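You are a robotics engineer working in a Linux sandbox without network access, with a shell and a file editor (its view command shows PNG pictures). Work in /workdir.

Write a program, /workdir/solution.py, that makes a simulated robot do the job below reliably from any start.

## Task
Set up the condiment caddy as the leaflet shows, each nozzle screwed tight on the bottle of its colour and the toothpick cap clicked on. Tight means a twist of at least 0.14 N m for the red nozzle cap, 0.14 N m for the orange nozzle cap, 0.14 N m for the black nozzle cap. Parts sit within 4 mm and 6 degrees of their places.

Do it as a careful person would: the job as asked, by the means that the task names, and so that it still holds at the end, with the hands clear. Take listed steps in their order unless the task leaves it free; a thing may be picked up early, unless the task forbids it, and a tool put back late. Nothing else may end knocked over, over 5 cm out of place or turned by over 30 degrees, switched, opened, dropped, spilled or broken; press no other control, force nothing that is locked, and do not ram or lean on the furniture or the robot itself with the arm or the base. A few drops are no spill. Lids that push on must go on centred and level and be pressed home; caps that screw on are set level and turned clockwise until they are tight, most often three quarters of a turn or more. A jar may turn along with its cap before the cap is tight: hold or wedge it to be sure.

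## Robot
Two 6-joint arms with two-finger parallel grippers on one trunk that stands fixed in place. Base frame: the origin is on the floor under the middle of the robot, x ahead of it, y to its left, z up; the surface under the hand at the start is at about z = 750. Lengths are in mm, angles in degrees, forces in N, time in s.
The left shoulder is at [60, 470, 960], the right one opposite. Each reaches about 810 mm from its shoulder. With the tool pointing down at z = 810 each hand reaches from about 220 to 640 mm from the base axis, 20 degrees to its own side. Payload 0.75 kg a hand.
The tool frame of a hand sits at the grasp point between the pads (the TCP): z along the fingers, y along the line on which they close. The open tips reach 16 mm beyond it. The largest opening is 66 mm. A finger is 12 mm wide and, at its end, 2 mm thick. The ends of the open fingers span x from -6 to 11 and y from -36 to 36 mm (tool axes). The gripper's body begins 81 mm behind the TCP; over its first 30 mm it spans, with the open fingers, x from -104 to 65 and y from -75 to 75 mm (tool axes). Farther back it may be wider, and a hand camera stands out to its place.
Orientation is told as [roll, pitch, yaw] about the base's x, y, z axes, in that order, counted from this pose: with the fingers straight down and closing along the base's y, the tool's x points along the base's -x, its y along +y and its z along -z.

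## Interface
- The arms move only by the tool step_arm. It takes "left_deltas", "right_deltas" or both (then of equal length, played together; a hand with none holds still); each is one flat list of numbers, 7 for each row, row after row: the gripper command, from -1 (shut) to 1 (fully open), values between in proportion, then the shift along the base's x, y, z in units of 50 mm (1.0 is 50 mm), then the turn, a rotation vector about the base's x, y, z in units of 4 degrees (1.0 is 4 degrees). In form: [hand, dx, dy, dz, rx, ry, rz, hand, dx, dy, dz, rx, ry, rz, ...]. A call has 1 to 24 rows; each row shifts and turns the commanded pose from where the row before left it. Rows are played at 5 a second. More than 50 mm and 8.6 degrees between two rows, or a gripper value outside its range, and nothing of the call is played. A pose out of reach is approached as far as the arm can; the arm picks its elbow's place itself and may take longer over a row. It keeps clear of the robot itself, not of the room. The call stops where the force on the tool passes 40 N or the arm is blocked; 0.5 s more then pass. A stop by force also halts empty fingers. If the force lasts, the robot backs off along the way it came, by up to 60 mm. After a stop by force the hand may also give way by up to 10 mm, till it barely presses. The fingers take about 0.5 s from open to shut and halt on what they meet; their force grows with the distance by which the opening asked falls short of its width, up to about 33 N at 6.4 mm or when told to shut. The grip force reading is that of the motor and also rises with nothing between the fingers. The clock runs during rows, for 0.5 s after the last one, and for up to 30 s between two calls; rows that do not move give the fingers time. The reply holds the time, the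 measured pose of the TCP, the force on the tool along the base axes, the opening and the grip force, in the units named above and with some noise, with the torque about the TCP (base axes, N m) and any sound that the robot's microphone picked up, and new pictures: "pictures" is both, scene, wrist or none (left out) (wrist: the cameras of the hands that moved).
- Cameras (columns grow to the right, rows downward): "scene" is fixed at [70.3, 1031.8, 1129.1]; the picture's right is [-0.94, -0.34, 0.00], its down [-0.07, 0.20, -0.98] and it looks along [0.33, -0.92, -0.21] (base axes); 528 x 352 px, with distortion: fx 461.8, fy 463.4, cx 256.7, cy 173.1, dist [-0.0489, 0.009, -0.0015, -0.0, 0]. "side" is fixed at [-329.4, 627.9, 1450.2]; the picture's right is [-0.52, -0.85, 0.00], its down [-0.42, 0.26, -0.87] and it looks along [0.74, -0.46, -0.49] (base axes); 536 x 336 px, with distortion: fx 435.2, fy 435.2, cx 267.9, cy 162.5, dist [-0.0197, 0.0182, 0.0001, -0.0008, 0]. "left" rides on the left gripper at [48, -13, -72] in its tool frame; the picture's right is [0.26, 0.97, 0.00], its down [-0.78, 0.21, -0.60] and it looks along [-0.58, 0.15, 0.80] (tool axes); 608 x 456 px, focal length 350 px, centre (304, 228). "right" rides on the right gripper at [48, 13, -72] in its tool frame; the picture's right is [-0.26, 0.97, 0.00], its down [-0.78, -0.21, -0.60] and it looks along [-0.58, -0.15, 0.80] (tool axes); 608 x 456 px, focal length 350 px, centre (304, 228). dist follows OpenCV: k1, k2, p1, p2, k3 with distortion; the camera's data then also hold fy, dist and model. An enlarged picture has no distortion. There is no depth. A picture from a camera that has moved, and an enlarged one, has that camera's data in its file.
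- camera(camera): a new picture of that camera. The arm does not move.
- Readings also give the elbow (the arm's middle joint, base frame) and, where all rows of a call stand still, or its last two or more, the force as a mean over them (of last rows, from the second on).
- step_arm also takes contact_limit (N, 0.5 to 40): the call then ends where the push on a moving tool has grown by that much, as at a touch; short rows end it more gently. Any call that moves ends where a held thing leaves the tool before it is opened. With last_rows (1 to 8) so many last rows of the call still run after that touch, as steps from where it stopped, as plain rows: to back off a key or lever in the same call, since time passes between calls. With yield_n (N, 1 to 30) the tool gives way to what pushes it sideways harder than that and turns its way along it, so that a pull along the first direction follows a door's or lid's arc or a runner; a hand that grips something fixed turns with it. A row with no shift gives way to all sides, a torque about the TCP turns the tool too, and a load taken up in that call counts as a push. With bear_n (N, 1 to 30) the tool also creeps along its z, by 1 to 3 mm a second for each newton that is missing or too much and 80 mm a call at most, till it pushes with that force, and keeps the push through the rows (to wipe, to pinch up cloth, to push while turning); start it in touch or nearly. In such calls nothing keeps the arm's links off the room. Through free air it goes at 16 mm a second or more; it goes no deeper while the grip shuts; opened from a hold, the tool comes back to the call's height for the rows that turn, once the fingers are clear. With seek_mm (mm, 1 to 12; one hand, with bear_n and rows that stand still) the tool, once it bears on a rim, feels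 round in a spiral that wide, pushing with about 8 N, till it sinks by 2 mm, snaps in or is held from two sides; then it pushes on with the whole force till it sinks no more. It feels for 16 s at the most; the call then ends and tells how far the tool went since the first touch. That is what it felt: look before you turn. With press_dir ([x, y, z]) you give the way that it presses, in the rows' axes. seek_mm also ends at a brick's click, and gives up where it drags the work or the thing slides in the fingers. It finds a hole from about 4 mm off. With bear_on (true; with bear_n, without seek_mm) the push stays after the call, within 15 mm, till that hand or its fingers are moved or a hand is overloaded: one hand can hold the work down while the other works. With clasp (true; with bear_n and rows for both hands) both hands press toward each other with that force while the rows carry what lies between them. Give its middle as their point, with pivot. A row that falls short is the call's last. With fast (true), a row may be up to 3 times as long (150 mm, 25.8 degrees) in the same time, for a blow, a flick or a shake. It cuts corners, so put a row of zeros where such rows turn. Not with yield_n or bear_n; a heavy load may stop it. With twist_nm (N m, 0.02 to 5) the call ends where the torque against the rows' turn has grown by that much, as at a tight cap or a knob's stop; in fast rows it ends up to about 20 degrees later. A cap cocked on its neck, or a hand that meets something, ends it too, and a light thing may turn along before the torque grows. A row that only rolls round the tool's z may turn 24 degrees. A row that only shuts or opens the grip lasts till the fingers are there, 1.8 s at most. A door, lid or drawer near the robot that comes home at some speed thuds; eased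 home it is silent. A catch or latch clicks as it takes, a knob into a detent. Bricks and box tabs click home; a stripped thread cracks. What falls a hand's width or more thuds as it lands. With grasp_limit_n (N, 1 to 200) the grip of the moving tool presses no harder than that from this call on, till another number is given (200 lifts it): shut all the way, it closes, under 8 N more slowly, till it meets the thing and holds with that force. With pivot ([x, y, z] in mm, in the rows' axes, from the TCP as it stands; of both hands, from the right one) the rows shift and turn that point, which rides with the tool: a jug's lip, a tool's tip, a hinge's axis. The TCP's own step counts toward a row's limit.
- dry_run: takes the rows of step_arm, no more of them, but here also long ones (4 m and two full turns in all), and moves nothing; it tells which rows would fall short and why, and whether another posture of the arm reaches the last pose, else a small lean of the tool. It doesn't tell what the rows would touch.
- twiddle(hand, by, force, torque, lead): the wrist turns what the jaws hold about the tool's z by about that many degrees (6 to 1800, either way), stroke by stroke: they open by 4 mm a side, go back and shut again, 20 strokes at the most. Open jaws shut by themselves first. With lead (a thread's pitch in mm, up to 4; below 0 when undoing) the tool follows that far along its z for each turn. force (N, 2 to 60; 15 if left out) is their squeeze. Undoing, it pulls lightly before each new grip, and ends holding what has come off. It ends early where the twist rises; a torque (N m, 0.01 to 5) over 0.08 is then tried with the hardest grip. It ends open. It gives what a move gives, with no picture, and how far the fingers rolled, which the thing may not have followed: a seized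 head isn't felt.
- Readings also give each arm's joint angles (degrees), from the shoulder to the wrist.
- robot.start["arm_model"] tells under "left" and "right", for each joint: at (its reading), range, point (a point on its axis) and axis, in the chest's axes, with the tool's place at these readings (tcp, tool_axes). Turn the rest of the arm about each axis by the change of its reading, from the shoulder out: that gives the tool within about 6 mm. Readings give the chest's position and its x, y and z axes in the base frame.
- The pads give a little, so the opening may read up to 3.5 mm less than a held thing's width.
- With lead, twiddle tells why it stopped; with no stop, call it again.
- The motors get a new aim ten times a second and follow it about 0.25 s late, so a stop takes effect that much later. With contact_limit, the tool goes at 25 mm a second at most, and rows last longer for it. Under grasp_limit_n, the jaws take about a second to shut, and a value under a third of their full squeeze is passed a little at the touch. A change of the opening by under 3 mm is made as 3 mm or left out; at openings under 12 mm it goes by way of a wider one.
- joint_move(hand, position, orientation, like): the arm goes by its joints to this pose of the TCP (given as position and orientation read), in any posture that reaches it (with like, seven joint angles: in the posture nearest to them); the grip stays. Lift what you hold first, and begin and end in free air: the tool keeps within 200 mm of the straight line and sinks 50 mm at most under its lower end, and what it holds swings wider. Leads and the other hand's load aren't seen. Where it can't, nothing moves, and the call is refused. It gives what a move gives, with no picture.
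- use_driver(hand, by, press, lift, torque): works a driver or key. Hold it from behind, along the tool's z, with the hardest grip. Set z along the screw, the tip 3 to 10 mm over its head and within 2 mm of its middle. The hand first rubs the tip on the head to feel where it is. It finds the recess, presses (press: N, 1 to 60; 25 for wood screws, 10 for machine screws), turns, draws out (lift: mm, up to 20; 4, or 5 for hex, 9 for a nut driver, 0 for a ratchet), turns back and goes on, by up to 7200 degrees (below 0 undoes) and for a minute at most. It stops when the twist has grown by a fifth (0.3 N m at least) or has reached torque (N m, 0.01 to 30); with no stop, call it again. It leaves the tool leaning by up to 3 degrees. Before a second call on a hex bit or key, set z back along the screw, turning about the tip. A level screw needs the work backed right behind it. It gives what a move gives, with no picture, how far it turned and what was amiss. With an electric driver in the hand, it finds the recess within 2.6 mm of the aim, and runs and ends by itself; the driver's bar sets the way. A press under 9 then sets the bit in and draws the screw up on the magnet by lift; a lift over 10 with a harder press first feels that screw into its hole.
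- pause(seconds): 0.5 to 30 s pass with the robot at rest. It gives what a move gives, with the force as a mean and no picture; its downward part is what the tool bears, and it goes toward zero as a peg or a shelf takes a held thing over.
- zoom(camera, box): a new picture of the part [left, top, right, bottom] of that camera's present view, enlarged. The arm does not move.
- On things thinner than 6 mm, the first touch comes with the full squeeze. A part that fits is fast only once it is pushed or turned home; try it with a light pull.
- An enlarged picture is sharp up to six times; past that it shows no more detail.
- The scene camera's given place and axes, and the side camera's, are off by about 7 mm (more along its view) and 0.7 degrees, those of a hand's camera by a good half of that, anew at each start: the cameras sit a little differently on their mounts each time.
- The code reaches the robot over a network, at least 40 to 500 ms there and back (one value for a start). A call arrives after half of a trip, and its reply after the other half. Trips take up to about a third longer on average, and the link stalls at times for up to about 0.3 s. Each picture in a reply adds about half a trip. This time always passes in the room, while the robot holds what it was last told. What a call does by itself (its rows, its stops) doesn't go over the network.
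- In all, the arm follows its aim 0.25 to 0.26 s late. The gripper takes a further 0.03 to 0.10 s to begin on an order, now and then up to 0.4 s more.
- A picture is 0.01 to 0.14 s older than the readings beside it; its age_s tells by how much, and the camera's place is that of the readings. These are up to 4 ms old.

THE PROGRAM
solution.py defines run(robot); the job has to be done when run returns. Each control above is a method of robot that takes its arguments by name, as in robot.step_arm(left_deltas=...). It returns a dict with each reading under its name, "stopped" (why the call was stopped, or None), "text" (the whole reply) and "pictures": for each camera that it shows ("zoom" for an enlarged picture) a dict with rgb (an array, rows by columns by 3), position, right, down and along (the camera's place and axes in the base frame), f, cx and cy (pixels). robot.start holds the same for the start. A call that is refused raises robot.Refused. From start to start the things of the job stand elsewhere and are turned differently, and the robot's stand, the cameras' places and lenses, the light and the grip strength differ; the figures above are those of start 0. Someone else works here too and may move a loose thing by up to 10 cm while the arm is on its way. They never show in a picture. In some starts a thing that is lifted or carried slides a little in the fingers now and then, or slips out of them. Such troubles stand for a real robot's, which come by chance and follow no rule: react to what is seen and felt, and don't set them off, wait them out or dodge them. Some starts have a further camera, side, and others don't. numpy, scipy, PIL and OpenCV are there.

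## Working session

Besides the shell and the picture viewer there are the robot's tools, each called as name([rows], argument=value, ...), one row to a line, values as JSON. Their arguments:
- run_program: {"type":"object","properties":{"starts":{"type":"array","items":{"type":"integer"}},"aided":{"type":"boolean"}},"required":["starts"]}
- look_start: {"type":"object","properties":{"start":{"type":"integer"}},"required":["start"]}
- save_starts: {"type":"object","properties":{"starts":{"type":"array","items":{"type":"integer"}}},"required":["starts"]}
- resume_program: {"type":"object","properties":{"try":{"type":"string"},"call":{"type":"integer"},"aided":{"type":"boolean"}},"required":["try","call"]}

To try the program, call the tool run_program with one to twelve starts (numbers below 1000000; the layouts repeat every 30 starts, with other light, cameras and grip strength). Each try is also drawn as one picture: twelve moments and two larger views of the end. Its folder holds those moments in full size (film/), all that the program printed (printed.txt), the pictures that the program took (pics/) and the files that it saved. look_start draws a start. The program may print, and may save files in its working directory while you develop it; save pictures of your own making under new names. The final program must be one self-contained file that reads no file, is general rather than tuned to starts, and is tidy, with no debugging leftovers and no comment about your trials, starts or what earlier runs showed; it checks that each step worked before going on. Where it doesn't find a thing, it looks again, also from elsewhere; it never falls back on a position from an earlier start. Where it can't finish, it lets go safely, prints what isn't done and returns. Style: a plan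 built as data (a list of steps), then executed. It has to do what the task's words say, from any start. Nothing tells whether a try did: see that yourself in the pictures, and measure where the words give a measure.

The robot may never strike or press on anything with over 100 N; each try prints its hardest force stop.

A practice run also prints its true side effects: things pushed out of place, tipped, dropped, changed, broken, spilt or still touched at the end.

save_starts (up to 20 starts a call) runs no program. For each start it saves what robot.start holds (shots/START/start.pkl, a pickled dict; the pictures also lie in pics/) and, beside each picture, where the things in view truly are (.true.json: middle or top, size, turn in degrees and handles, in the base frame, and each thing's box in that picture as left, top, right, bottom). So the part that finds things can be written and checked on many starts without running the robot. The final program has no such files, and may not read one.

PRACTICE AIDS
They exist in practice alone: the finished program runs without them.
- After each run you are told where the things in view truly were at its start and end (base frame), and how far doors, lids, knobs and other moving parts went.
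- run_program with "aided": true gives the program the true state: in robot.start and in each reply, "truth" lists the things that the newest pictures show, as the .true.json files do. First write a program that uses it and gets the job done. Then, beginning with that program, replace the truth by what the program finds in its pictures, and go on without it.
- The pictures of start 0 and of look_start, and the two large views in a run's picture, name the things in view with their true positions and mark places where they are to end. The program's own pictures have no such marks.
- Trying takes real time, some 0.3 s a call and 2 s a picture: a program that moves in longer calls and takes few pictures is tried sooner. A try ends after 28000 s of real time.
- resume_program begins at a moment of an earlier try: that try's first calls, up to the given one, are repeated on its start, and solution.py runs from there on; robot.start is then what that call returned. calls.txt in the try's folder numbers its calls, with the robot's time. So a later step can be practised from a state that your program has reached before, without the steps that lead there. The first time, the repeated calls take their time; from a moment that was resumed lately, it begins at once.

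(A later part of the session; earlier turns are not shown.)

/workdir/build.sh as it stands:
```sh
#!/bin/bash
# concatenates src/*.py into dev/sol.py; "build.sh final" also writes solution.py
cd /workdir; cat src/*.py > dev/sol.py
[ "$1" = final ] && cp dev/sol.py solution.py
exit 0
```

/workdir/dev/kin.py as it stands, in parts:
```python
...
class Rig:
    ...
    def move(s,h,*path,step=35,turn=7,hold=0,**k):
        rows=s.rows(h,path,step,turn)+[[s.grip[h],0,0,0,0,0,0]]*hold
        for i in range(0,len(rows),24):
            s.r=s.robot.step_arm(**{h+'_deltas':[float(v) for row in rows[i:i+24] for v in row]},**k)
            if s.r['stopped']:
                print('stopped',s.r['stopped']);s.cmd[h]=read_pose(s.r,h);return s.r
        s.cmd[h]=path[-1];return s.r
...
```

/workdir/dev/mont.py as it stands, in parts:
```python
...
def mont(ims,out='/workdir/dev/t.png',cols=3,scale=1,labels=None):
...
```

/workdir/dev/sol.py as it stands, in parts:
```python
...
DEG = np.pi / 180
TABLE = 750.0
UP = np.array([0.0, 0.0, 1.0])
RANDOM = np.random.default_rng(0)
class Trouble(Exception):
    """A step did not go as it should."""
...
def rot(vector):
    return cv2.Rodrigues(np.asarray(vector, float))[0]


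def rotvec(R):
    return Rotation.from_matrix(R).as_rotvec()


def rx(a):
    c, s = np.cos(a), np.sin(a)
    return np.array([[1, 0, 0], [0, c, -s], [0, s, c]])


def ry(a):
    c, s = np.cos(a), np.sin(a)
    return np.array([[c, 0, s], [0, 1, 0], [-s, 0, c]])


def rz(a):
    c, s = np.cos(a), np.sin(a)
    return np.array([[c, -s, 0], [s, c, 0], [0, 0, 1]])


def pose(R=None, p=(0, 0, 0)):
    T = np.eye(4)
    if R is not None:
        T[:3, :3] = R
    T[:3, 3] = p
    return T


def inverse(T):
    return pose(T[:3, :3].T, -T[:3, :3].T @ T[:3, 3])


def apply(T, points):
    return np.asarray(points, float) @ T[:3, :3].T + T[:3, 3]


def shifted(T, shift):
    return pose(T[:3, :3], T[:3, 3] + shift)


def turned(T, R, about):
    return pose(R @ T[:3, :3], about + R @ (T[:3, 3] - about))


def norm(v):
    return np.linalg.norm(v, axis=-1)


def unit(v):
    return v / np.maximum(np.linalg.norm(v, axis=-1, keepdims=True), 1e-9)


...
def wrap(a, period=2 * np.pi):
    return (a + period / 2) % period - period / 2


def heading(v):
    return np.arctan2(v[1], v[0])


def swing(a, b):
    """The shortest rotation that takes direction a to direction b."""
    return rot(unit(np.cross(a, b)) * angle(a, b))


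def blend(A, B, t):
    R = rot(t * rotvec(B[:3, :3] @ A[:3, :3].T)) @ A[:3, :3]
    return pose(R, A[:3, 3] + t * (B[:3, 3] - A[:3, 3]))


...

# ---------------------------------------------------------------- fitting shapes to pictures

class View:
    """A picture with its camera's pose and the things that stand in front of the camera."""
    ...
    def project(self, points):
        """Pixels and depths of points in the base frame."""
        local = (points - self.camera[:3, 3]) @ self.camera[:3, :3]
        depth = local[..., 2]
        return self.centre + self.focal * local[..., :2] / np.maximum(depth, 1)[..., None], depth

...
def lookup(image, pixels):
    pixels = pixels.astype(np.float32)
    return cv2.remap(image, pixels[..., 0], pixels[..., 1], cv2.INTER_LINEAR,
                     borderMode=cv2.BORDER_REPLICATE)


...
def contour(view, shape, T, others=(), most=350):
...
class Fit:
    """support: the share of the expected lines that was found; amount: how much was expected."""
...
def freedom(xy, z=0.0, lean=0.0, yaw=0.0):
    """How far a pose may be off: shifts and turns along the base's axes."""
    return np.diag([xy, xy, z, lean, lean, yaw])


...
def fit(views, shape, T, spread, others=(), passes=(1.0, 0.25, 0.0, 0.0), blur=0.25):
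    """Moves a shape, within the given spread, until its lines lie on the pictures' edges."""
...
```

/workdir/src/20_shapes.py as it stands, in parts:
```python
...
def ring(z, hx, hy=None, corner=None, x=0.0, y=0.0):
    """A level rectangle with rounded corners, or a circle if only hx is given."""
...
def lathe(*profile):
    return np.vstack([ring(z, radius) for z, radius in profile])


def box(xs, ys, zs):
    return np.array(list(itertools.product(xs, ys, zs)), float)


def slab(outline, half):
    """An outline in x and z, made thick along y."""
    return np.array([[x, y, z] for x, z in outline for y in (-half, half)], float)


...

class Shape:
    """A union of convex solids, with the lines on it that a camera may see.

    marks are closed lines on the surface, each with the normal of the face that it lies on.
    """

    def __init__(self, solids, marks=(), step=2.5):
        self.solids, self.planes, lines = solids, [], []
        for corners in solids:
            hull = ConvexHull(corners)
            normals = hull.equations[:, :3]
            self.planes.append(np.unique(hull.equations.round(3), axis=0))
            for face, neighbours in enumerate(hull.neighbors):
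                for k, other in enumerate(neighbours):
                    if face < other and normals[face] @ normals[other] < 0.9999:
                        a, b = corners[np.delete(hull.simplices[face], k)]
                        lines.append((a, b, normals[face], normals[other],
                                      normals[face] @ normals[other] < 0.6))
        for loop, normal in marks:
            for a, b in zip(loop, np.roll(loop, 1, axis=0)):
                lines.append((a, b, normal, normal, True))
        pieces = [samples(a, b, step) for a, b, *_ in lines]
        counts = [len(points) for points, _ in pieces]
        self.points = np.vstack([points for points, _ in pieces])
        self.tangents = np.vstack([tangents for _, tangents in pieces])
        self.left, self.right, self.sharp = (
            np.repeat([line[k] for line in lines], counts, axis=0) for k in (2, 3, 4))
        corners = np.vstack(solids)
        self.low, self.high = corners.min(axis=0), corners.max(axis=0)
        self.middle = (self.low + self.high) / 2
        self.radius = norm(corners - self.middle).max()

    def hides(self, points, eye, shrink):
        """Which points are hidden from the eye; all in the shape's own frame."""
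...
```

```bash
cd /workdir/src; python3 - <<'E'
s=open('20_shapes.py').read()
s=s.replace("""        self.radius = norm(corners - self.middle).max()
""","""        self.radius = norm(corners - self.middle).max()
        self.blocks = np.array([bounding_block(corners) for corners in solids])
""")
s=s.replace('''class Shape:''','''def bounding_block(corners):
    """Middle, half sizes and corner radius of an upright rounded box around a solid."""
    low, high = corners.min(axis=0), corners.max(axis=0)
    middle, half = (low + high) / 2, (high - low) / 2
    diagonal = abs(corners - middle)[:, :2].sum(axis=1).max()
    return np.r_[middle, half, min((half[0] + half[1] - diagonal) / (2 - np.sqrt(2)), *half[:2])]


class Shape:''')
open('20_shapes.py','w').write(s)
E
cat > 25_parts.py <<'E'
# ---------------------------------------------------------------- the things of the job

CADDY_TOP, CADDY_FLOOR = 34.0, 6.0
POCKETS = {
    "pot": (-92, 44, 28.15), "cup": (-16, 44, 23.2), "tissue box": (78, 44, 39.4, 13.4, 0),
    "red bottle": (-99, -44, 24.2, 24.2, 0), "orange bottle": (-33, -44, 24.2, 24.2, 0),
    "black bottle": (33, -44, 24.2, 24.2, 0), "jar": (99, -44, 17.2),
    "handle": (0, 0, 100, 6.65, 0)}
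CADDY = Shape([box((-135, 135), (-80, 80), (0, CADDY_TOP))],
              [(ring(CADDY_TOP, *size, x=x, y=y), UP) for x, y, *size in POCKETS.values()])
POT = Shape([lathe((0, 24.5), (3, 27), (52, 27))], [(ring(52, 24.5), UP)])
LID = Shape([lathe((0, 21), (6, 21)), lathe((6, 27.5), (9, 27.5)),
             lathe((13.5, 8), (25, 8), (26.2, 7))])
CUP = Shape([lathe((0, 19.5), (3, 22), (90, 22))], [(ring(90, 19.5), UP)])
TISSUE_BOX = Shape([np.vstack([ring(z, 38 - cut, 12 - cut, 3.2 - cut) for z, cut in
                               [(0, 3), (0.9, 0.9), (3, 0), (59.3, 0), (61.4, 0.9), (62.3, 3)]])])
BOTTLE = Shape([np.vstack([ring(0, 20.2, 20.2, 5.6), ring(3, 23, 23, 8.4), ring(90, 23, 23, 8.4),
                           ring(104, 13.3, 13.3, 5)]), lathe((104, 13), (120, 13))])
JAR = Shape([lathe((0, 14), (2, 16), (62, 16))])
JAR_CAP = Shape([lathe((0, 19), (13.5, 19), (15, 17.4))])
NOZZLE = Shape([lathe((0, 17.1), (14.6, 17.1), (20.4, 5.4)), lathe((20.4, 5.4), (44, 3))],
               [(ring(0, 15), -UP)])
HANDLE = Shape([slab([(-99, 0), (99, 0), (99, 40), (58, 68), (-58, 68), (-99, 40)], 6),
                box((42, 58), (-6, 6), (68, 90)), box((-58, -42), (-6, 6), (68, 90)),
                box((-58, 58), (-6, 6), (90, 110))], [(ring(110, 16.2, 2.7, 0), UP)])
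CARD = Shape([box((-28, 28), (-2, 2), (14, 70)), box((-15, 15), (-2, 2), (0, 14))])
BUNDLE = Shape([np.array([[15 * np.cos(a), 15 * np.sin(a), z]
                          for a in np.arange(6) * 60 * DEG for z in (0, 200)])])
RACK = Shape([box((-17, 17), (-66, 18), (0, 22)), box((-55, 55), (-10, 10), (0, 8))])
LEAFLET = Shape([box((-212, 212), (0, 3), (0, 301))])
LEAFLET_LEAN = rx(-30 * DEG)
DECK = Shape([box((-300, 170), (-600, 600), (773, 833))], step=200)


@dataclass(eq=False)
class Thing:
    """A thing, its own z pointing up as it stands in the finished caddy.

    period: the turn about z after which it looks the same (0 if round)
    rests: the ways it can lie on the table
    base, seat: what it goes on or into, and its pose there
    depth: how far it is lowered from first meeting its base until it is seated
    grips: (height, width) of the places where the fingers may hold it
    """
    name: str
    shape: Shape
    period: float = 0.0
    rests: tuple = (np.eye(4),)
    base: "Thing" = None
    seat: np.ndarray = None
    depth: float = 0.0
    grips: tuple = ()
    pose: np.ndarray = None
    seated: bool = False

    @property
    def middle(self):
        return apply(self.pose, self.shape.middle)

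    @property
    def goal(self):
        return self.base.pose @ self.seat


def catalogue():
    things = {"caddy": Thing("caddy", CADDY, 360 * DEG),
              "rack": Thing("rack", RACK, 360 * DEG),
              "leaflet": Thing("leaflet", LEAFLET, 360 * DEG, (pose(LEAFLET_LEAN, (0, 0, 2)),))}

    def add(name, shape, grips, base="caddy", height=CADDY_FLOOR,
            depth=CADDY_TOP - CADDY_FLOOR, **more):
        x, y = POCKETS.get(name, (0, 0))[:2]
        things[name] = Thing(name, shape, base=things[base], seat=pose(p=(x, y, height)),
                             depth=depth, grips=grips, **more)

    add("pot", POT, [(48, 54)])
    add("cup", CUP, [(78, 44)])
    add("tissue box", TISSUE_BOX, [(53, 24)], period=180 * DEG)
    add("lid", LID, [(28, 16)], "pot", 46, 6)
    add("jar", JAR, [(54, 32)])
    add("jar cap", JAR_CAP, [(19, 38)], "jar", 50, 12)
    for colour in ("red", "orange", "black"):
        add(colour + " bottle", BOTTLE, [(84, 46)], period=90 * DEG)
        add(colour + " nozzle", NOZZLE, [(13, 34)], colour + " bottle", 108, 12,
            rests=(pose(ry(115.7 * DEG), (-7, 0, 21.8)), np.eye(4)))
    add("handle", HANDLE, [(102, 12)], period=180 * DEG, rests=(pose(p=(0, 0, 8)),))
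    add("card", CARD, [(58, 4)], "handle", 96, 14, period=180 * DEG, rests=(pose(p=(0, 0, 8)),))
    add("chopsticks", BUNDLE, [(122, 30)], "cup", 3, 87, period=60 * DEG,
        rests=(pose(rx(90 * DEG), (0, 100, 13.3)),))
    return things


E
cat > 30_arm.py <<'E'
# ---------------------------------------------------------------- the arms

UPPER_ARM, FOREARM, HAND = np.array([59.55, 0.0, 300.0]), 300.0, 199.8
LONGEST = 594.0
TOOL_DOWN = np.diag([-1.0, 1.0, -1.0])
WRIST_TO_TOOL = np.array([[0, 0, 1.0], [0, 1, 0], [-1, 0, 0]])
JOINT_LOW = np.array([-110, -70, 25, -150, 16, -168]) * DEG
JOINT_HIGH = np.array([110, 66, 150, 150, 120, 168]) * DEG
FRICTION = np.array([0.15, 0.5, 0.4, 0.2, 0.2, 0.2]) * DEG
WIDEST = 66.0

FINGER_SECTIONS = np.array([  # z, x from, x to, y from, y to: in the tool's axes, when shut
    [16, -2, 7.5, 0, 2], [-33, -23, 18.5, 3.9, 27], [-48, -29, 28, 5, 28], [-70, -22, 20, 5.5, 28]])
FINGERS = [Shape([np.vstack([box(s[1:3], side * s[3:5], s[:1]) for s in FINGER_SECTIONS])], step=99)
           for side in (1, -1)]


def finger_points():
    points = []
    for z in (16, 11, 5, -2, -10, -19, -28, -38, -48, -59):
        x0, x1, y0, y1 = (np.interp(-z, -FINGER_SECTIONS[:, 0], s) for s in FINGER_SECTIONS.T[1:])
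        xs = np.linspace(min(x0, -5), max(x1, 9), 3 if z > -15 else 5)
        points.append(box(xs, (y0, y1), [z]))
    return np.vstack(points)


FINGER_POINTS = finger_points()
HAND_BALLS = np.vstack([np.c_[centres, np.full(len(centres), radius)] for centres, radius in [
    (box((-11, 9), np.linspace(-66, 66, 8), (-74, -92)), 13),
    (box((48,), (-13, 13), (-80,)), 15), (box((28, 48), (-10, 10), (-100,)), 16),
    (box((-102, -86, -70), (-17, 0, 17), (-106, -130)), 14), (box((-48,), (-12, 12), (-135,)), 18),
    (box((0,), (0,), (-130, -165, -200)), 44)]])


def chain(q):
    """Elbow, wrist and tool pose, from the shoulder, for six joint angles."""
    upper = rz(q[0]) @ ry(q[1])
    fore = upper @ ry(q[2] - np.pi / 2)
    hand = fore @ rx(q[3]) @ ry(q[4]) @ rx(q[5])
    elbow = upper @ UPPER_ARM
    wrist = elbow + FOREARM * fore[:, 0]
    return elbow, wrist, pose(hand @ WRIST_TO_TOOL, wrist + HAND * hand[:, 0])


def unchain(T):
    """The joint angles that put the tool at a pose from the shoulder, or as near as they can."""
    wrist = T[:3, 3] - HAND * T[:3, 2]
    a, b, span = norm(UPPER_ARM), FOREARM, norm(wrist)
    rise = np.arcsin(wrist[2] / span)
    upper = rise + np.arccos(np.clip((a * a + span * span - b * b) / (2 * a * span), -1, 1))
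    fore = rise - np.arccos(np.clip((b * b + span * span - a * a) / (2 * b * span), -1, 1))
    shoulder = np.arctan2(UPPER_ARM[2], UPPER_ARM[0]) - upper
    M = (rz(heading(wrist)) @ ry(-fore)).T @ T[:3, :3] @ WRIST_TO_TOOL.T
    return np.array([heading(wrist), shoulder, np.pi / 2 - fore - shoulder,
                     np.arctan2(M[1, 0], -M[2, 0]), np.arccos(np.clip(M[0, 0], -1, 1)),
                     np.arctan2(M[0, 1], M[0, 2])])


def camera_pose(picture):
    axes = np.array([picture["right"], picture["down"], picture["along"]]).T
    return pose(Rotation.from_matrix(axes).as_matrix(), picture["position"])


class Arm:
    """One arm: its readings, and how its true pose differs from them.

    Joint angles are always as read; tool and camera poses are the true ones.
    """

    def __init__(self, name, start):
        self.name = name
        self.shoulder = np.add(start["chest position"], start["arm_model"][name]["point"][1])
        self.side = np.sign(self.shoulder[1])
        self.read(start)
        self.given_mount = inverse(self.reading) @ camera_pose(start["pictures"][name])
        self.set_errors(np.zeros(18))
        self.bias = np.zeros(6)
        self.restart()
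        self.grip = WIDEST
        self.load = None
        self.hold = None

    def read(self, reply):
        roll, pitch, yaw = np.array(reply[self.name + "_orientation"]) * DEG
        self.reading = pose(rz(yaw) @ ry(pitch) @ rx(roll) @ TOOL_DOWN,
                            reply[self.name + "_position"])
        self.q = unchain(shifted(self.reading, -self.shoulder))
        self.opening = reply[self.name + "_opening"]

    def restart(self):
        """Takes the present pose as the commanded one, as the robot does after a stop."""
        self.command, self.aim, self.sense = self.reading, self.q, np.zeros(6)

    def set_errors(self, errors):
        """Offsets of the joints, of the camera's mount and of the arm's foot."""
        self.errors = errors
        self.mount = self.given_mount @ pose(rot(errors[9:12]), errors[6:9])
        self.foot = pose(rot(errors[15:18]), self.shoulder + errors[12:15])

    def tool(self, q=None):
        return self.foot @ chain((self.q if q is None else q) + self.errors[:6])[2]

    def joints(self, T):
        """Joint angles for a tool pose, or None if it is out of comfortable reach."""
        local = inverse(self.foot) @ T
        if norm(local[:3, 3] - HAND * local[:3, 2]) > LONGEST:
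            return None
        q = unchain(local) - self.errors[:6]
        return q if (q > JOINT_LOW).all() and (q < JOINT_HIGH).all() else None

    def joints_at(self, picture):
        tool = camera_pose(picture) @ inverse(self.given_mount)
        return unchain(shifted(tool, -self.shoulder))

    def balls(self, q, opening):
        """Centres and radii of balls that cover the arm, the fingers' first."""
        elbow, wrist, T = chain(q + self.errors[:6])
        finger = FINGER_POINTS + [0, opening / 2, 0]
        hand = apply(T, np.vstack([finger, finger * [1, -1, 1], HAND_BALLS[:, :3]]))
        links = np.vstack([np.linspace(wrist, elbow, 7)[1:], np.linspace(elbow, 0, 6)[1:4]])
        radii = np.r_[np.zeros(2 * len(finger)), HAND_BALLS[:, 3], np.full(len(links), 45)]
        return apply(self.foot, np.vstack([hand, links])), radii

    def fingers(self, T, opening):
        return [(shape, T @ pose(p=(0, side * opening / 2, 0)))
                for shape, side in zip(FINGERS, (1, -1))]


E
cat > 50_motion.py <<'E'
# ---------------------------------------------------------------- moving without collisions

class Obstacles:
    """Rounded boxes and balls to keep clear of, and the table."""

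    def __init__(self, placed, balls=None):
        blocks = np.vstack([shape.blocks for shape, _ in placed])
        frames = np.array([T for shape, T in placed for _ in shape.blocks])
        self.axes = frames[:, :3, :3]
        self.middles = frames[:, :3, 3] + np.einsum("bij,bj->bi", self.axes, blocks[:, :3])
        self.sizes = norm(blocks[:, 3:6])
        self.corners = blocks[:, 6:]
        self.halves = blocks[:, 3:6] - self.corners * [1, 1, 0]
        self.balls = balls

    def gaps(self, centres, radii=0.0):
        """The free space around each ball."""
        gaps = centres[:, 2] - TABLE
        low, high = centres.min(axis=0), centres.max(axis=0)
        near = norm(self.middles - np.clip(self.middles, low, high)) < self.sizes + 80
        if near.any():
            local = (centres - self.middles[near, None]) @ self.axes[near]
            out = abs(local) - self.halves[near, None]
            x, y, z = out[..., 0], out[..., 1], out[..., 2]
            flat = (np.hypot(np.maximum(x, 0), np.maximum(y, 0)) + np.minimum(np.maximum(x, y), 0)
                    - self.corners[near])
            solid = np.hypot(np.maximum(flat, 0), np.maximum(z, 0)) + np.minimum(np.maximum(flat, z), 0)
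            gaps = np.minimum(gaps, solid.min(axis=0))
        if self.balls is not None:
            others, sizes = self.balls
            near = norm(others - np.clip(others, low, high)) < sizes + 80
            if near.any():
                apart = norm(centres - others[near, None]) - sizes[near, None]
                gaps = np.minimum(gaps, apart.min(axis=0))
        return gaps - radii


def between(arm, a, b, hold=None):
    """Joint angles along a move; a held thing tips no more than it has to."""
    if hold is None:
        span = norm(arm.tool(b)[:3, 3] - arm.tool(a)[:3, 3])
        return list(np.linspace(a, b, 2 + int(max(span / 18, abs(b - a).max() / (3.5 * DEG))))[1:])
    path, loose = [a], between(arm, a, b)
    first, last = ((arm.tool(q) @ hold)[:3, 2] for q in (a, b))
    for k, q in enumerate(loose, 1):
        T = arm.tool(q)
        wanted = unit(first + (last - first) * k / len(loose))
        q = arm.joints(turned(T, swing((T @ hold)[:3, 2], wanted), T[:3, 3] - HAND * T[:3, 2]))
        if q is None or abs(q - path[-1]).max() > 14 * DEG:
            return None
        path.append(q)
    return path[1:]


def straight(arm, A, B, step=8.0):
    """Joint angles along a straight move of the tool, or None."""
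    turn = norm(rotvec(B[:3, :3] @ A[:3, :3].T))
    count = 1 + int(max(norm(B[:3, 3] - A[:3, 3]) / step, turn / (4 * DEG)))
    path = [arm.joints(blend(A, B, t)) for t in np.linspace(0, 1, count + 1)]
    if any(q is None for q in path) or abs(np.diff(path, axis=0)).max() > 20 * DEG:
        return None
    return path[1:]


class Rig:
    """The robot and what is known of the things around it."""

    def __init__(self, robot):
        self.robot = robot
        self.arms = [Arm(name, robot.start) for name in ("left", "right")]
        self.things = catalogue()
        self.unknown = []
        self.reply = robot.start

    def other(self, arm):
        return self.arms[1 - self.arms.index(arm)]

    def placed(self, but=()):
        return [(thing.shape, thing.pose) for thing in self.things.values()
                if thing.pose is not None and thing not in but]

    def obstacles(self, arm=None, but=()):
        """Everything in an arm's way; the other arm counts if the arm is given."""
        balls = None
        if arm is not None:
            other = self.other(arm)
            centres, radii = other.balls(other.q, other.opening)
            keep = (radii > 0) | (np.arange(len(radii)) % 7 == 0)
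            balls = centres[keep], radii[keep] + 30
            but = (*but, arm.load)
        return Obstacles([(DECK, pose(p=(12, 0, 12))), *self.unknown, *self.placed(but)], balls)

    def call(self, control, **arguments):
        self.reply = getattr(self.robot, control)(**arguments)
        for arm in self.arms:
            arm.read(self.reply)
            if arm.load is not None:
                arm.load.pose = arm.tool() @ arm.hold
        return self.reply

    def send(self, arm, commands, **options):
        """Plays one row for each commanded pose; returns why it was stopped, if it was."""
        for k in range(0, len(commands), 24):
            rows = []
            for T in commands[k:k + 24]:
                rows += [2 * arm.grip / WIDEST - 1, *(T[:3, 3] - arm.command[:3, 3]) / 50,
                         *rotvec(T[:3, :3] @ arm.command[:3, :3].T) / (4 * DEG)]
                arm.command = T
            reply = self.call("step_arm", **{arm.name + "_deltas": list(map(float, rows))}, **options)
            if reply["stopped"]:
                arm.restart()
                return reply["stopped"]
        return None

    def play(self, arm, path, speed=200.0, rest=0, **options):
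        """Moves through joint angles, leading each joint by what its friction holds back."""
        poses = [arm.command]
        for q in path:
            arm.sense = np.clip(arm.sense + (q - arm.aim) / (0.1 * DEG), -1, 1)
            arm.aim = q
            poses.append(shifted(chain(q + arm.bias + arm.sense * FRICTION)[2], arm.shoulder))
        lengths = [max(norm(B[:3, 3] - A[:3, 3]) / (speed / 5),
                       norm(rotvec(B[:3, :3] @ A[:3, :3].T)) / (8 * DEG * min(1, speed / 100)), 1e-6)
                   for A, B in zip(poses, poses[1:])]
        marks = np.r_[0, np.cumsum(lengths)]
        ticks = np.linspace(0, marks[-1], 2 + int(marks[-1]))[1:]
        places = np.interp(ticks, marks, np.arange(len(poses)))
        commands = [blend(poses[k], poses[k + 1], t - k)
                    for t in places for k in [min(int(t), len(poses) - 2)]]
        return self.send(arm, commands + commands[-1:] * rest, **options)

    def open(self, arm, width, **options):
        arm.grip = float(np.clip(width, 0, WIDEST))
        self.send(arm, [arm.command], **options)

    def gap(self, arm, q, obstacles, opening=None, load=None, hold=None):
        """The least free space around an arm and what it holds."""
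        centres, radii = arm.balls(q, arm.opening if opening is None else opening)
        if load is not None:
            skin = apply(arm.tool(q) @ hold, load.shape.skin)
            centres, radii = np.vstack([centres, skin]), np.r_[radii, np.zeros(len(skin))]
        return obstacles.gaps(centres, radii).min()

    def route(self, arm, goal, margin=22.0):
        """A clear way to joint angles: direct, or by raised and drawn-in postures."""
        obstacles, start = self.obstacles(arm), arm.aim
        hold = arm.hold if arm.load is not None else None

        def gap(q):
            return self.gap(arm, q, obstacles, max(arm.opening, arm.grip), arm.load, hold)

        ends = [(arm.tool(q)[:3, 3], gap(q)) for q in (start, goal)]

        def leg(a, b):
            path = between(arm, a, b, hold)
            for k in RANDOM.permutation(len(path or [])):
                here = arm.tool(path[k])[:3, 3]
                needed = min([margin] + [room - 2 + 0.15 * norm(here - end) for end, room in ends])
                if gap(path[k]) < needed:
                    return None
            return path

        def raised(q, reach):
            T = arm.tool(q)
            inward = unit((arm.shoulder - T[:3, 3]) * [1, 1, 0])
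            shift = reach * (RANDOM.uniform(0.2, 1) * UP + RANDOM.uniform(0, 1) ** 2 * inward
                             + RANDOM.normal(0, 0.2, 3))
            return arm.joints(shifted(T, shift))

        direct = leg(start, goal)
        if direct:
            return direct
        outs, ins = [], []
        for attempt in range(150):
            reach = min(50 + 10 * attempt, 320)
            for known, fresh, end in ((ins, outs, start), (outs, ins, goal)):
                via = raised(end, reach)
                near = via is not None and (leg(end, via) if end is start else leg(via, end))
                for other, far in known[::-1][:4] if near else ():
                    across = leg(via, other) if end is start else leg(other, via)
                    if across:
                        return near + across + far if end is start else far + across + near
                if near:
                    fresh.append((via, near))
        return None

    def travel(self, arm, goal):
        path = self.route(arm, goal)
        if path is None:
            raise Trouble(f"the {arm.name} arm finds no clear way")
        stopped = self.play(arm, path, 160 if arm.load else 230)
        if stopped:
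            raise Trouble(f"the {arm.name} arm was stopped: {stopped}")

    def glide(self, arm, T, speed=80.0, rest=0, **options):
        """A straight move from where the tool was last sent."""
        path = straight(arm, arm.tool(arm.aim), T)
        if path is None:
            raise Trouble(f"the {arm.name} arm cannot reach")
        return self.play(arm, path, speed, rest, **options)

    def learn(self, arm, gain=1.0):
        """Corrects later commands by how far the joints have come to rest from their aim."""
        arm.bias = arm.bias + gain * np.clip(arm.aim - arm.q, -4 * DEG, 4 * DEG)

    def swoop(self, arm, T, back, beyond=0.0, **options):
        """Backs off and comes in again, each joint from the same side every time."""
        q, far = arm.joints(T), arm.joints(shifted(T, back))
        if q is None or far is None:
            raise Trouble(f"the {arm.name} arm cannot reach")
        side = np.where(far - q > -0.05 * DEG, 1, -1)
        self.play(arm, [q + side * np.maximum(abs(far - q), 0.4 * DEG)], 120)
        onward = straight(arm, T, shifted(T, -unit(back) * beyond)) if beyond else []
        return self.play(arm, [q] + (onward or []), 25, 1, **options)

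    def settle(self, arm, T, back, tolerance, point=(0, 0, 0), tries=6):
        """Brings a point that rides on the tool to its place; returns how far it is off."""
        for attempt in range(tries):
            self.learn(arm, 1.0 if attempt < 2 else 0.6)
            self.swoop(arm, T, back)
            miss = apply(arm.tool(), point) - apply(T, point)
            if norm(miss - 0.6 * unit(back) * (miss @ unit(back))) < tolerance:
                break
        return miss

    def snap(self, arm, box=None):
        """A new view through a hand's camera, enlarged if a box is given."""
        if box is None:
            picture = self.robot.camera(camera=arm.name)["pictures"][arm.name]
        else:
            picture = self.robot.zoom(camera=arm.name, box=box)["pictures"]["zoom"]
        tool = arm.tool(arm.joints_at(picture))
        return View(picture, tool @ arm.mount, arm.fingers(tool, arm.opening))


E
python3 - <<'E'
s=open('20_shapes.py').read()
s=s.replace("""        self.blocks = np""","""        cells = np.unique((self.points / 9).round(), axis=0, return_index=True)[1]
        self.skin = self.points[cells]
        self.blocks = np""")
open('20_shapes.py','w').write(s)
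E
cd ..; ./build.sh; cd dev; python3 -c "
import time;t=time.time()
from sol import *
print(time.time()-t)
for n,t in catalogue().items(): print(n,len(t.shape.points),len(t.shape.skin),[len(p) for p in t.shape.planes],end='; ')
print(len(FINGER_POINTS),len(HAND_BALLS))"; grep -h -i -m3 "stopped\|block" ../runs/007_start5/printed.txt | cut -c1-400
```

```text
1.3961920738220215
caddy 1372 400 [6]; rack 448 108 [6, 6]; leaflet 1164 162 [6]; pot 1248 163 [98]; cup 1968 176 [98]; tissue box 1320 64 [142]; lid 768 68 [50, 50, 98]; jar 1344 132 [98]; jar cap 432 48 [98]; red bottle 1884 208 [86, 50]; red nozzle 1248 60 [98, 50]; orange bottle 1884 208 [86, 50]; orange nozzle 1248 60 [98, 50]; black bottle 1884 208 [86, 50]; black nozzle 1248 60 [98, 50]; handle 850 195 [8, 6, 6, 6]; card 264 31 [6, 6]; chopsticks 552 146 [8]; 80 61
stopped stopped in row 3 (right hand): the arm was blocked; the commanded pose is now the measured one
stopped stopped in row 14 (right hand): the arm was blocked (hand on something outside); the commanded pose is now the measured one
stopped stopped in row 3 (right hand): the arm was blocked; the commanded pose is now the measured one
```

```bash
cd /workdir/src; cat > 60_calibrate.py <<'E'
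# ---------------------------------------------------------------- calibrating on the caddy

ERROR_SPREAD = np.r_[np.array([1.5, 1.5, 2, 3, 3, 3]) * DEG, [3] * 3, [0.4 * DEG] * 3,
                     [3] * 3, [0.8 * DEG] * 3]
NOT_YET_SEEN = [(Shape([box((190, 900), (-620, 520), (750, 880))], step=999), np.eye(4)),
                (Shape([box((-450, 450), (0, 200), (0, 330))], step=999),
                 pose(rz(-90 * DEG) @ LEAFLET_LEAN, (570, -200, TABLE)))]


def tool_axes(azimuth, tilt, lean=0.0, spin=0.0):
    """The tool pointing down, then tipped outward along an azimuth."""
    return rz(azimuth) @ ry(-tilt) @ rx(lean) @ TOOL_DOWN @ rz(spin)


def aimed(arm, target, distance, axes):
    """Joint angles that show a point a little above the middle of the hand's picture."""
    ray = axes @ arm.mount[:3, :3] @ unit(np.array([0, -0.18, 1]))
    return arm.joints(pose(axes, target - distance * ray - axes @ arm.mount[:3, 3]))


def viewpoints(rig, arm, target, distances, count, wide=1.0):
    """Random clear postures from which the hand's camera is turned to a point."""
    obstacles, found = rig.obstacles(arm), []
    outward = heading(target - arm.shoulder)
    for _ in range(count * 15):
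        axes = tool_axes(outward + wide * RANDOM.uniform(-60, 60) * DEG,
                         RANDOM.uniform(-35, 35) * DEG, wide * RANDOM.uniform(-25, 25) * DEG)
        q = aimed(arm, target, RANDOM.uniform(*distances), axes)
        if q is not None and rig.gap(arm, q, obstacles, None, arm.load, arm.hold) > 30:
            found.append(q)
            if len(found) == count:
                break
    return found


def park(rig, arm):
    """Moves an arm out of the other's way."""
    place = arm.shoulder + [270, -30 * arm.side, 110]
    q = arm.joints(pose(tool_axes(0, 0), place))
    if abs(q - arm.aim).max() > 2 * DEG:
        rig.travel(arm, q)


def caddy_candidates(view):
    """Poses at which the picture shows dark pockets in a bright top, laid out as the caddy's."""
    cell, half = 3.0, 56
    xs, ys = np.arange(120, 860, cell), np.arange(-520, 320, cell)
    plane = np.stack([*np.meshgrid(xs, ys), np.full((len(ys), len(xs)), TABLE + CADDY_TOP)], -1)
    light = np.log(lookup(view.image, view.project(plane)[0])[..., :2].sum(2) + 20)
    detail = np.clip(light - cv2.GaussianBlur(light, (0, 0), 6), -0.25, 0.25)
    drawn = np.zeros((2 * half + 1,) * 2, np.float32)
    for x, y, *size in [(0, 0, 135, 80, 0), *POCKETS.values()]:
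        corners = ring(0, *size, x=x, y=y)[:, :2] / cell + half
        cv2.fillPoly(drawn, [(corners * 8).astype(np.int32)], float(size[0] == 135), shift=3)
    drawn -= cv2.GaussianBlur(drawn, (0, 0), 4)
    found = []
    for yaw, scale in itertools.product(range(0, 360, 5), (0.94, 1, 1.06)):
        turn = cv2.getRotationMatrix2D((half, half), -yaw, scale)
        match = cv2.matchTemplate(detail, cv2.warpAffine(drawn, turn, drawn.shape), cv2.TM_CCORR)
        _, score, _, (column, row) = cv2.minMaxLoc(match)
        top = plane[row + half, column + half]
        top = top + (top - view.camera[:3, 3]) * (1 / scale - 1)
        found.append((score / scale, pose(rz(yaw * DEG), top - CADDY_TOP * UP)))
    return [T for _, T in sorted(found, key=lambda item: -item[0])[:5]]


def sight_caddy(view, guess, spread):
    """The caddy's pose as one picture alone shows it."""
    best = fit([view], CADDY, guess, spread) if guess is not None else Fit(None)
    if best.support < 0.5:
        best = max([best] + [fit([view], CADDY, T, freedom(5, 9, 2.5 * DEG, 2.5 * DEG))
                             for T in caddy_candidates(view)], key=lambda found: found.support)
    if best.support > 0.25:
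        best = fit([view], CADDY, best.pose, freedom(3, 4, DEG, DEG), passes=(0.4, 0, 0), blur=0)
    return best


def adjust(rig, sightings, state):
    """Finds the caddy's place and both arms' errors from what the cameras saw of the caddy."""
    spread = np.r_[500, 500, 10, ERROR_SPREAD, ERROR_SPREAD]

    def adopt(x):
        rig.things["caddy"].pose = pose(rz(x[2]), (x[0], x[1], TABLE))
        for arm, errors in zip(rig.arms, x[3:].reshape(2, -1)):
            arm.set_errors(errors)

    def residuals(scaled):
        adopt(scaled * spread)
        caddy, out = rig.things["caddy"].pose, [scaled]
        for arm, q, seen, weights in sightings:
            T = arm.tool(q) @ arm.mount @ seen
            miss = weights @ np.r_[apply(T, CADDY.middle) - apply(caddy, CADDY.middle),
                                   rotvec(T[:3, :3] @ caddy[:3, :3].T)]
            out.append(miss / (1 + miss @ miss / 30) ** 0.25)
        return np.concatenate(out)

    solved = least_squares(residuals, state / spread, max_nfev=12)
    misses = residuals(solved.x)[len(spread):].reshape(-1, 6)
    return solved.x * spread, norm(misses)


def calibrate(rig, count=8):
    """Looks at the caddy from many sides with each hand; returns the pictures' makings."""
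    caddy, sightings, shots, state = rig.things["caddy"], [], [], None
    floor = np.diag([0.25] * 3 + [0.05 * DEG] * 3) ** 2
    for arm in rig.arms[::-1]:
        park(rig, rig.other(arm))
        used = []
        for _ in range(2 * count):
            if caddy.pose is None:
                target = np.array([490, -100, TABLE]) + RANDOM.normal(0, 8, 3) * len(shots) * (1 - UP)
                choices = viewpoints(rig, arm, target, (400, 460), 20, 0.4)
                q = max(choices, key=lambda q: -(arm.tool(q) @ arm.mount)[2, 2])
            else:
                choices = viewpoints(rig, arm, caddy.middle, (240, 400), 40, min(1, 0.4 + len(used) / 3))
                q = max(choices, key=lambda q: min(
                    norm((q - old) * [2, 1.5, 1.5, 1, 1, 0.6]) for old in used or [-q]))
            rig.travel(arm, q)
            rig.send(arm, [arm.command] * 2)
            view = rig.snap(arm)
            q = arm.joints(view.camera @ inverse(arm.mount))
            q = arm.q if q is None else q
            shots.append((arm, q, view))
            doubt = 1 / (1 + len(used))
            seen = sight_caddy(view, caddy.pose, freedom(14, 10, 2.5 * DEG, 2.5 * DEG) * doubt)
            if seen.support < 0.4:
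                continue
            used.append(q)
            weights = np.linalg.cholesky(np.linalg.inv(
                4 * np.linalg.inv(seen.information + 1e-6 * np.eye(6)) + floor)).T
            sightings.append((arm, q, inverse(view.camera) @ seen.pose, weights))
            if state is None:
                state = np.r_[seen.pose[:2, 3], heading(seen.pose[:3, 0]), np.zeros(36)]
            state, misses = adjust(rig, sightings, state)
            if len(used) == count:
                break
        if len(used) < 4:
            raise Trouble("the caddy is not to be seen")
    return shots, misses


E
cd ..; ./build.sh; cat > dev/exp.py <<'E'
import sys,pickle,time
from sol import *
np.set_printoptions(suppress=True,linewidth=200,precision=2)
NAMES={'condiment caddy':'caddy','handle board':'handle','table number':'card','chilli sauce bottle':'red bottle','tomato sauce bottle':'orange bottle','soy sauce bottle':'black bottle','relish pot':'pot','pot lid':'lid','chopstick cup':'cup','chopstick bundle':'chopsticks','toothpick jar':'jar','tissue box':'tissue box','red nozzle cap':'red nozzle','orange nozzle cap':'orange nozzle','black nozzle cap':'black nozzle','toothpick jar cap':'jar cap'}
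CAT=catalogue()
def tpose(o):
    n=NAMES[o['name']];S=CAT[n].shape
    R=rz(o['yaw']*DEG)@(rx if n=='chopsticks' else ry)(o['tilt']*DEG)
    return pose(R,o['centre'])@pose(p=-S.middle*UP)
def truth(r): return {NAMES[o['name']]:tpose(o) for o in r['truth'] if o['name'] in NAMES}
def light(v): return dict(rgb=v.rgb,f=v.focal,cx=v.centre[0]+.5,cy=v.centre[1]+.5,camera=v.camera,screens=[T for _,T in v.screens])
def heavy(d): return View(d,d['camera'],list(zip(FINGERS,d['screens'])))
def overlay(v,placed,others=(),col=(0,255,0),im=None):
    if im is None: im=(255*(v.rgb/255)**.75).astype('u1').copy()
    for shape,T in placed:
        c=contour(v,shape,T,[p for p in others if p[1] is not T],most=400)
        for (x,y),o in zip(c.pixels,c.outer): cv2.circle(im,(int(x*16),int(y*16)),9,col if o else (255,0,255),-1,cv2.LINE_AA,4)
    return im
E
cat > solution.py <<'E'
import sys;sys.path.insert(0,'/workdir/dev')
from exp import *
def run(robot):
    t=time.time();rig=Rig(robot);rig.unknown=NOT_YET_SEEN;tr=truth(robot.start)
    shots,m=calibrate(rig);c=rig.things['caddy'].pose
    print(len(shots),'miss',m,'caddy err',c[:2,3]-tr['caddy'][:2,3],wrap(heading(c[:3,0])-heading(tr['caddy'][:3,0]))/DEG,'t',time.time()-t)
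    for a in rig.arms: print(a.errors/ERROR_SPREAD)
    V=[]
    for arm,q,v in shots:
        T=arm.tool(q);v.camera=T@arm.mount;v.screens=arm.fingers(T,66);V.append(v)
    for arm in rig.arms[::-1][::-1]:
        park(rig,rig.other(arm))
        for az,r,tilt,turn in[(-62,300,-12,0),(-55,430,-5,0),(-25,430,-10,0),(5,400,-10,0),(-10,250,-22,0),(-45,230,-25,0)]:
            a=az*DEG*arm.side;q=arm.joints(pose(tool_axes(a,tilt*DEG),arm.shoulder+[r*np.cos(a),r*np.sin(a),60 if r>350 else 90]))
            if q is None: print('none',az,r);continue
            rig.travel(arm,q);rig.send(arm,[arm.command]*2);V.append(rig.snap(arm))
    pickle.dump(dict(views=[light(v) for v in V],truth=tr,caddy=c,errors=[a.errors for a in rig.arms]),open('survey.pkl','wb'))
E
```

```text
(no output)
```

run_program(starts=[5,0], aided=true)

```text
start 5: the program ran to its end; ended at 114 s after 87 calls; force stops 0; side effects: none; picture: runs/012_start5/film.png
truly, at the start (base frame, mm): condiment caddy middle [409.0, -42.0, 767.0], turned -90.0 degrees; handle board middle [606.0, 247.0, 813.0], turned -101.0 degrees; table number middle [557.0, 256.0, 793.0], turned -101.0 degrees; chilli sauce bottle middle [284.0, 409.0, 810.0], turned -161.0 degrees; tomato sauce bottle middle [282.0, 253.0, 810.0], turned -144.0 degrees; soy sauce bottle middle [414.0, 351.0, 810.0], turned -151.0 degrees; relish pot middle [326.0, -236.0, 776.0], turned -75.0 degrees; pot lid middle [461.0, -241.0, 763.0], turned 25.0 degrees; chopstick cup middle [566.0, -188.0, 795.0], turned -22.0 degrees; chopstick bundle middle [271.0, -16.0, 763.0], turned 172.0 degrees; toothpick jar middle [430.0, -370.0, 781.0], turned 12.0 degrees; tissue box middle [341.0, -383.0, 781.0], turned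 -40.0 degrees; red nozzle cap middle [367.0, 176.0, 762.0], turned -5.0 degrees; orange nozzle cap middle [244.0, 127.0, 762.0], turned -136.0 degrees; black nozzle cap middle [467.0, 162.0, 762.0], turned -167.0 degrees; toothpick jar cap middle [263.0, -336.0, 757.0], turned 98.0 degrees
truly, at the end (base frame, mm): condiment caddy middle [409.0, -42.0, 767.0], turned -90.0 degrees; handle board middle [606.0, 247.0, 813.0], turned -101.0 degrees; table number middle [557.0, 256.0, 793.0], turned -101.0 degrees; chilli sauce bottle middle [284.0, 409.0, 810.0], turned -161.0 degrees; tomato sauce bottle middle [282.0, 253.0, 810.0], turned -144.0 degrees; soy sauce bottle middle [414.0, 351.0, 810.0], turned -151.0 degrees; relish pot middle [326.0, -236.0, 776.0], turned -75.0 degrees; pot lid middle [461.0, -241.0, 763.0], turned 25.0 degrees; chopstick cup middle [566.0, -188.0, 795.0], turned -22.0 degrees; chopstick bundle middle [271.0, -16.0, 763.0], turned 172.0 degrees; toothpick jar middle [430.0, -370.0, 781.0], turned 12.0 degrees; tissue box middle [341.0, -383.0, 781.0], turned -40.0 degrees; red nozzle cap middle [367.0, 176.0, 762.0], turned -5.0 degrees; orange nozzle cap middle [244.0, 127.0, 762.0], turned -136.0 degrees; black nozzle cap middle [467.0, 162.0, 762.0], turned -167.0 degrees; toothpick jar cap middle [263.0, -336.0, 757.0], turned 98.0 degrees
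16 miss [3.09 0.93 1.11 0.81 0.86 0.89 0.98 0.85 0.94 0.58 0.82 0.75 0.8  0.59 0.88 1.36] caddy err [-2.28 -0.81] 0.139664417536538 t 88.0618588924408
[ 0.45 -0.09 -0.31 -0.83  0.58  0.9   0.58  0.67  1.08  0.21  0.17  0.19  0.09  0.07 -0.26 -0.28  0.52  0.24]
[ 0.27 -0.06  0.1  -0.46 -0.01 -1.38  0.54 -0.95 -1.05  0.91  0.78  0.27 -0.09 -0.07  0.29 -0.15  0.01  0.14]

start 0: the program ran to its end; ended at 111 s after 87 calls; force stops 0; side effects: none; picture: runs/012_start0/film.png
truly, at the start (base frame, mm): condiment caddy middle [494.0, -158.0, 767.0], turned -91.0 degrees; handle board middle [678.0, 144.0, 813.0], turned -74.0 degrees; table number middle [629.0, 131.0, 793.0], turned -74.0 degrees; chilli sauce bottle middle [446.0, 116.0, 810.0], turned 122.0 degrees; tomato sauce bottle middle [521.0, 311.0, 810.0], turned 25.0 degrees; soy sauce bottle middle [368.0, 102.0, 810.0], turned -12.0 degrees; relish pot middle [287.0, -357.0, 776.0], turned -63.0 degrees; pot lid middle [327.0, -227.0, 763.0], turned 86.0 degrees; chopstick cup middle [507.0, -337.0, 795.0], turned 16.0 degrees; chopstick bundle middle [312.0, -74.0, 763.0], turned -173.0 degrees; toothpick jar middle [440.0, -491.0, 781.0], turned 49.0 degrees; tissue box middle [396.0, -423.0, 781.0], turned 19.0 degrees; red nozzle cap middle [346.0, 182.0, 762.0], turned 97.0 degrees; orange nozzle cap middle [369.0, 243.0, 762.0], turned 152.0 degrees; black nozzle cap middle [670.0, -49.0, 762.0], turned -26.0 degrees; toothpick jar cap middle [507.0, -522.0, 757.0], turned -179.0 degrees
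truly, at the end (base frame, mm): condiment caddy middle [494.0, -158.0, 767.0], turned -91.0 degrees; handle board middle [678.0, 144.0, 813.0], turned -74.0 degrees; table number middle [629.0, 131.0, 793.0], turned -74.0 degrees; chilli sauce bottle middle [446.0, 116.0, 810.0], turned 122.0 degrees; tomato sauce bottle middle [521.0, 311.0, 810.0], turned 25.0 degrees; soy sauce bottle middle [368.0, 102.0, 810.0], turned -12.0 degrees; relish pot middle [287.0, -357.0, 776.0], turned -63.0 degrees; pot lid middle [327.0, -227.0, 763.0], turned 86.0 degrees; chopstick cup middle [507.0, -337.0, 795.0], turned 16.0 degrees; chopstick bundle middle [312.0, -74.0, 763.0], turned -173.0 degrees; toothpick jar middle [440.0, -491.0, 781.0], turned 49.0 degrees; tissue box middle [396.0, -423.0, 781.0], turned 19.0 degrees; red nozzle cap middle [346.0, 182.0, 762.0], turned 97.0 degrees; orange nozzle cap middle [369.0, 243.0, 762.0], turned 152.0 degrees; black nozzle cap middle [670.0, -49.0, 762.0], turned -26.0 degrees; toothpick jar cap middle [507.0, -522.0, 757.0], turned -179.0 degrees
16 miss [0.65 0.93 0.8  0.59 1.12 0.62 0.72 1.28 1.06 0.87 0.74 0.84 1.25 0.8  0.76 0.48] caddy err [3.17 0.45] 0.016996241594300975 t 85.34092950820923
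[ 0.29  0.03 -0.17 -0.34  0.11 -0.41 -0.7   0.64 -2.7   0.01 -1.12 -0.8   0.08 -0.15  0.48  0.06  0.17  0.15]
[ 0.37 -0.13 -0.06 -0.56 -0.26 -1.13 -1.16  0.25 -1.57  0.15 -0.39 -0.31 -0.08  0.15  0.06 -0.12  0.27  0.2 ]
```

```bash
cd /workdir/dev; cat > t8.py <<'E'
from exp import *;import mont
ims=[]
FS=[Shape(f.solids,step=1.5) for f in FINGERS]
for run in('012_start5','012_start0'):
    d=pickle.load(open(f'../runs/{run}/survey.pkl','rb'))
    for i in(3,11):
        v=heavy(d['views'][i]);sc=v.screens;v.screens=[]
        ims.append(overlay(v,[(f,T) for f,(_,T) in zip(FS,sc)]+[(CADDY,d['caddy'])])[60:400])
mont.mont(ims,cols=2,scale=1.3)
E
python3 t8.py
```

```text
(no output)
```

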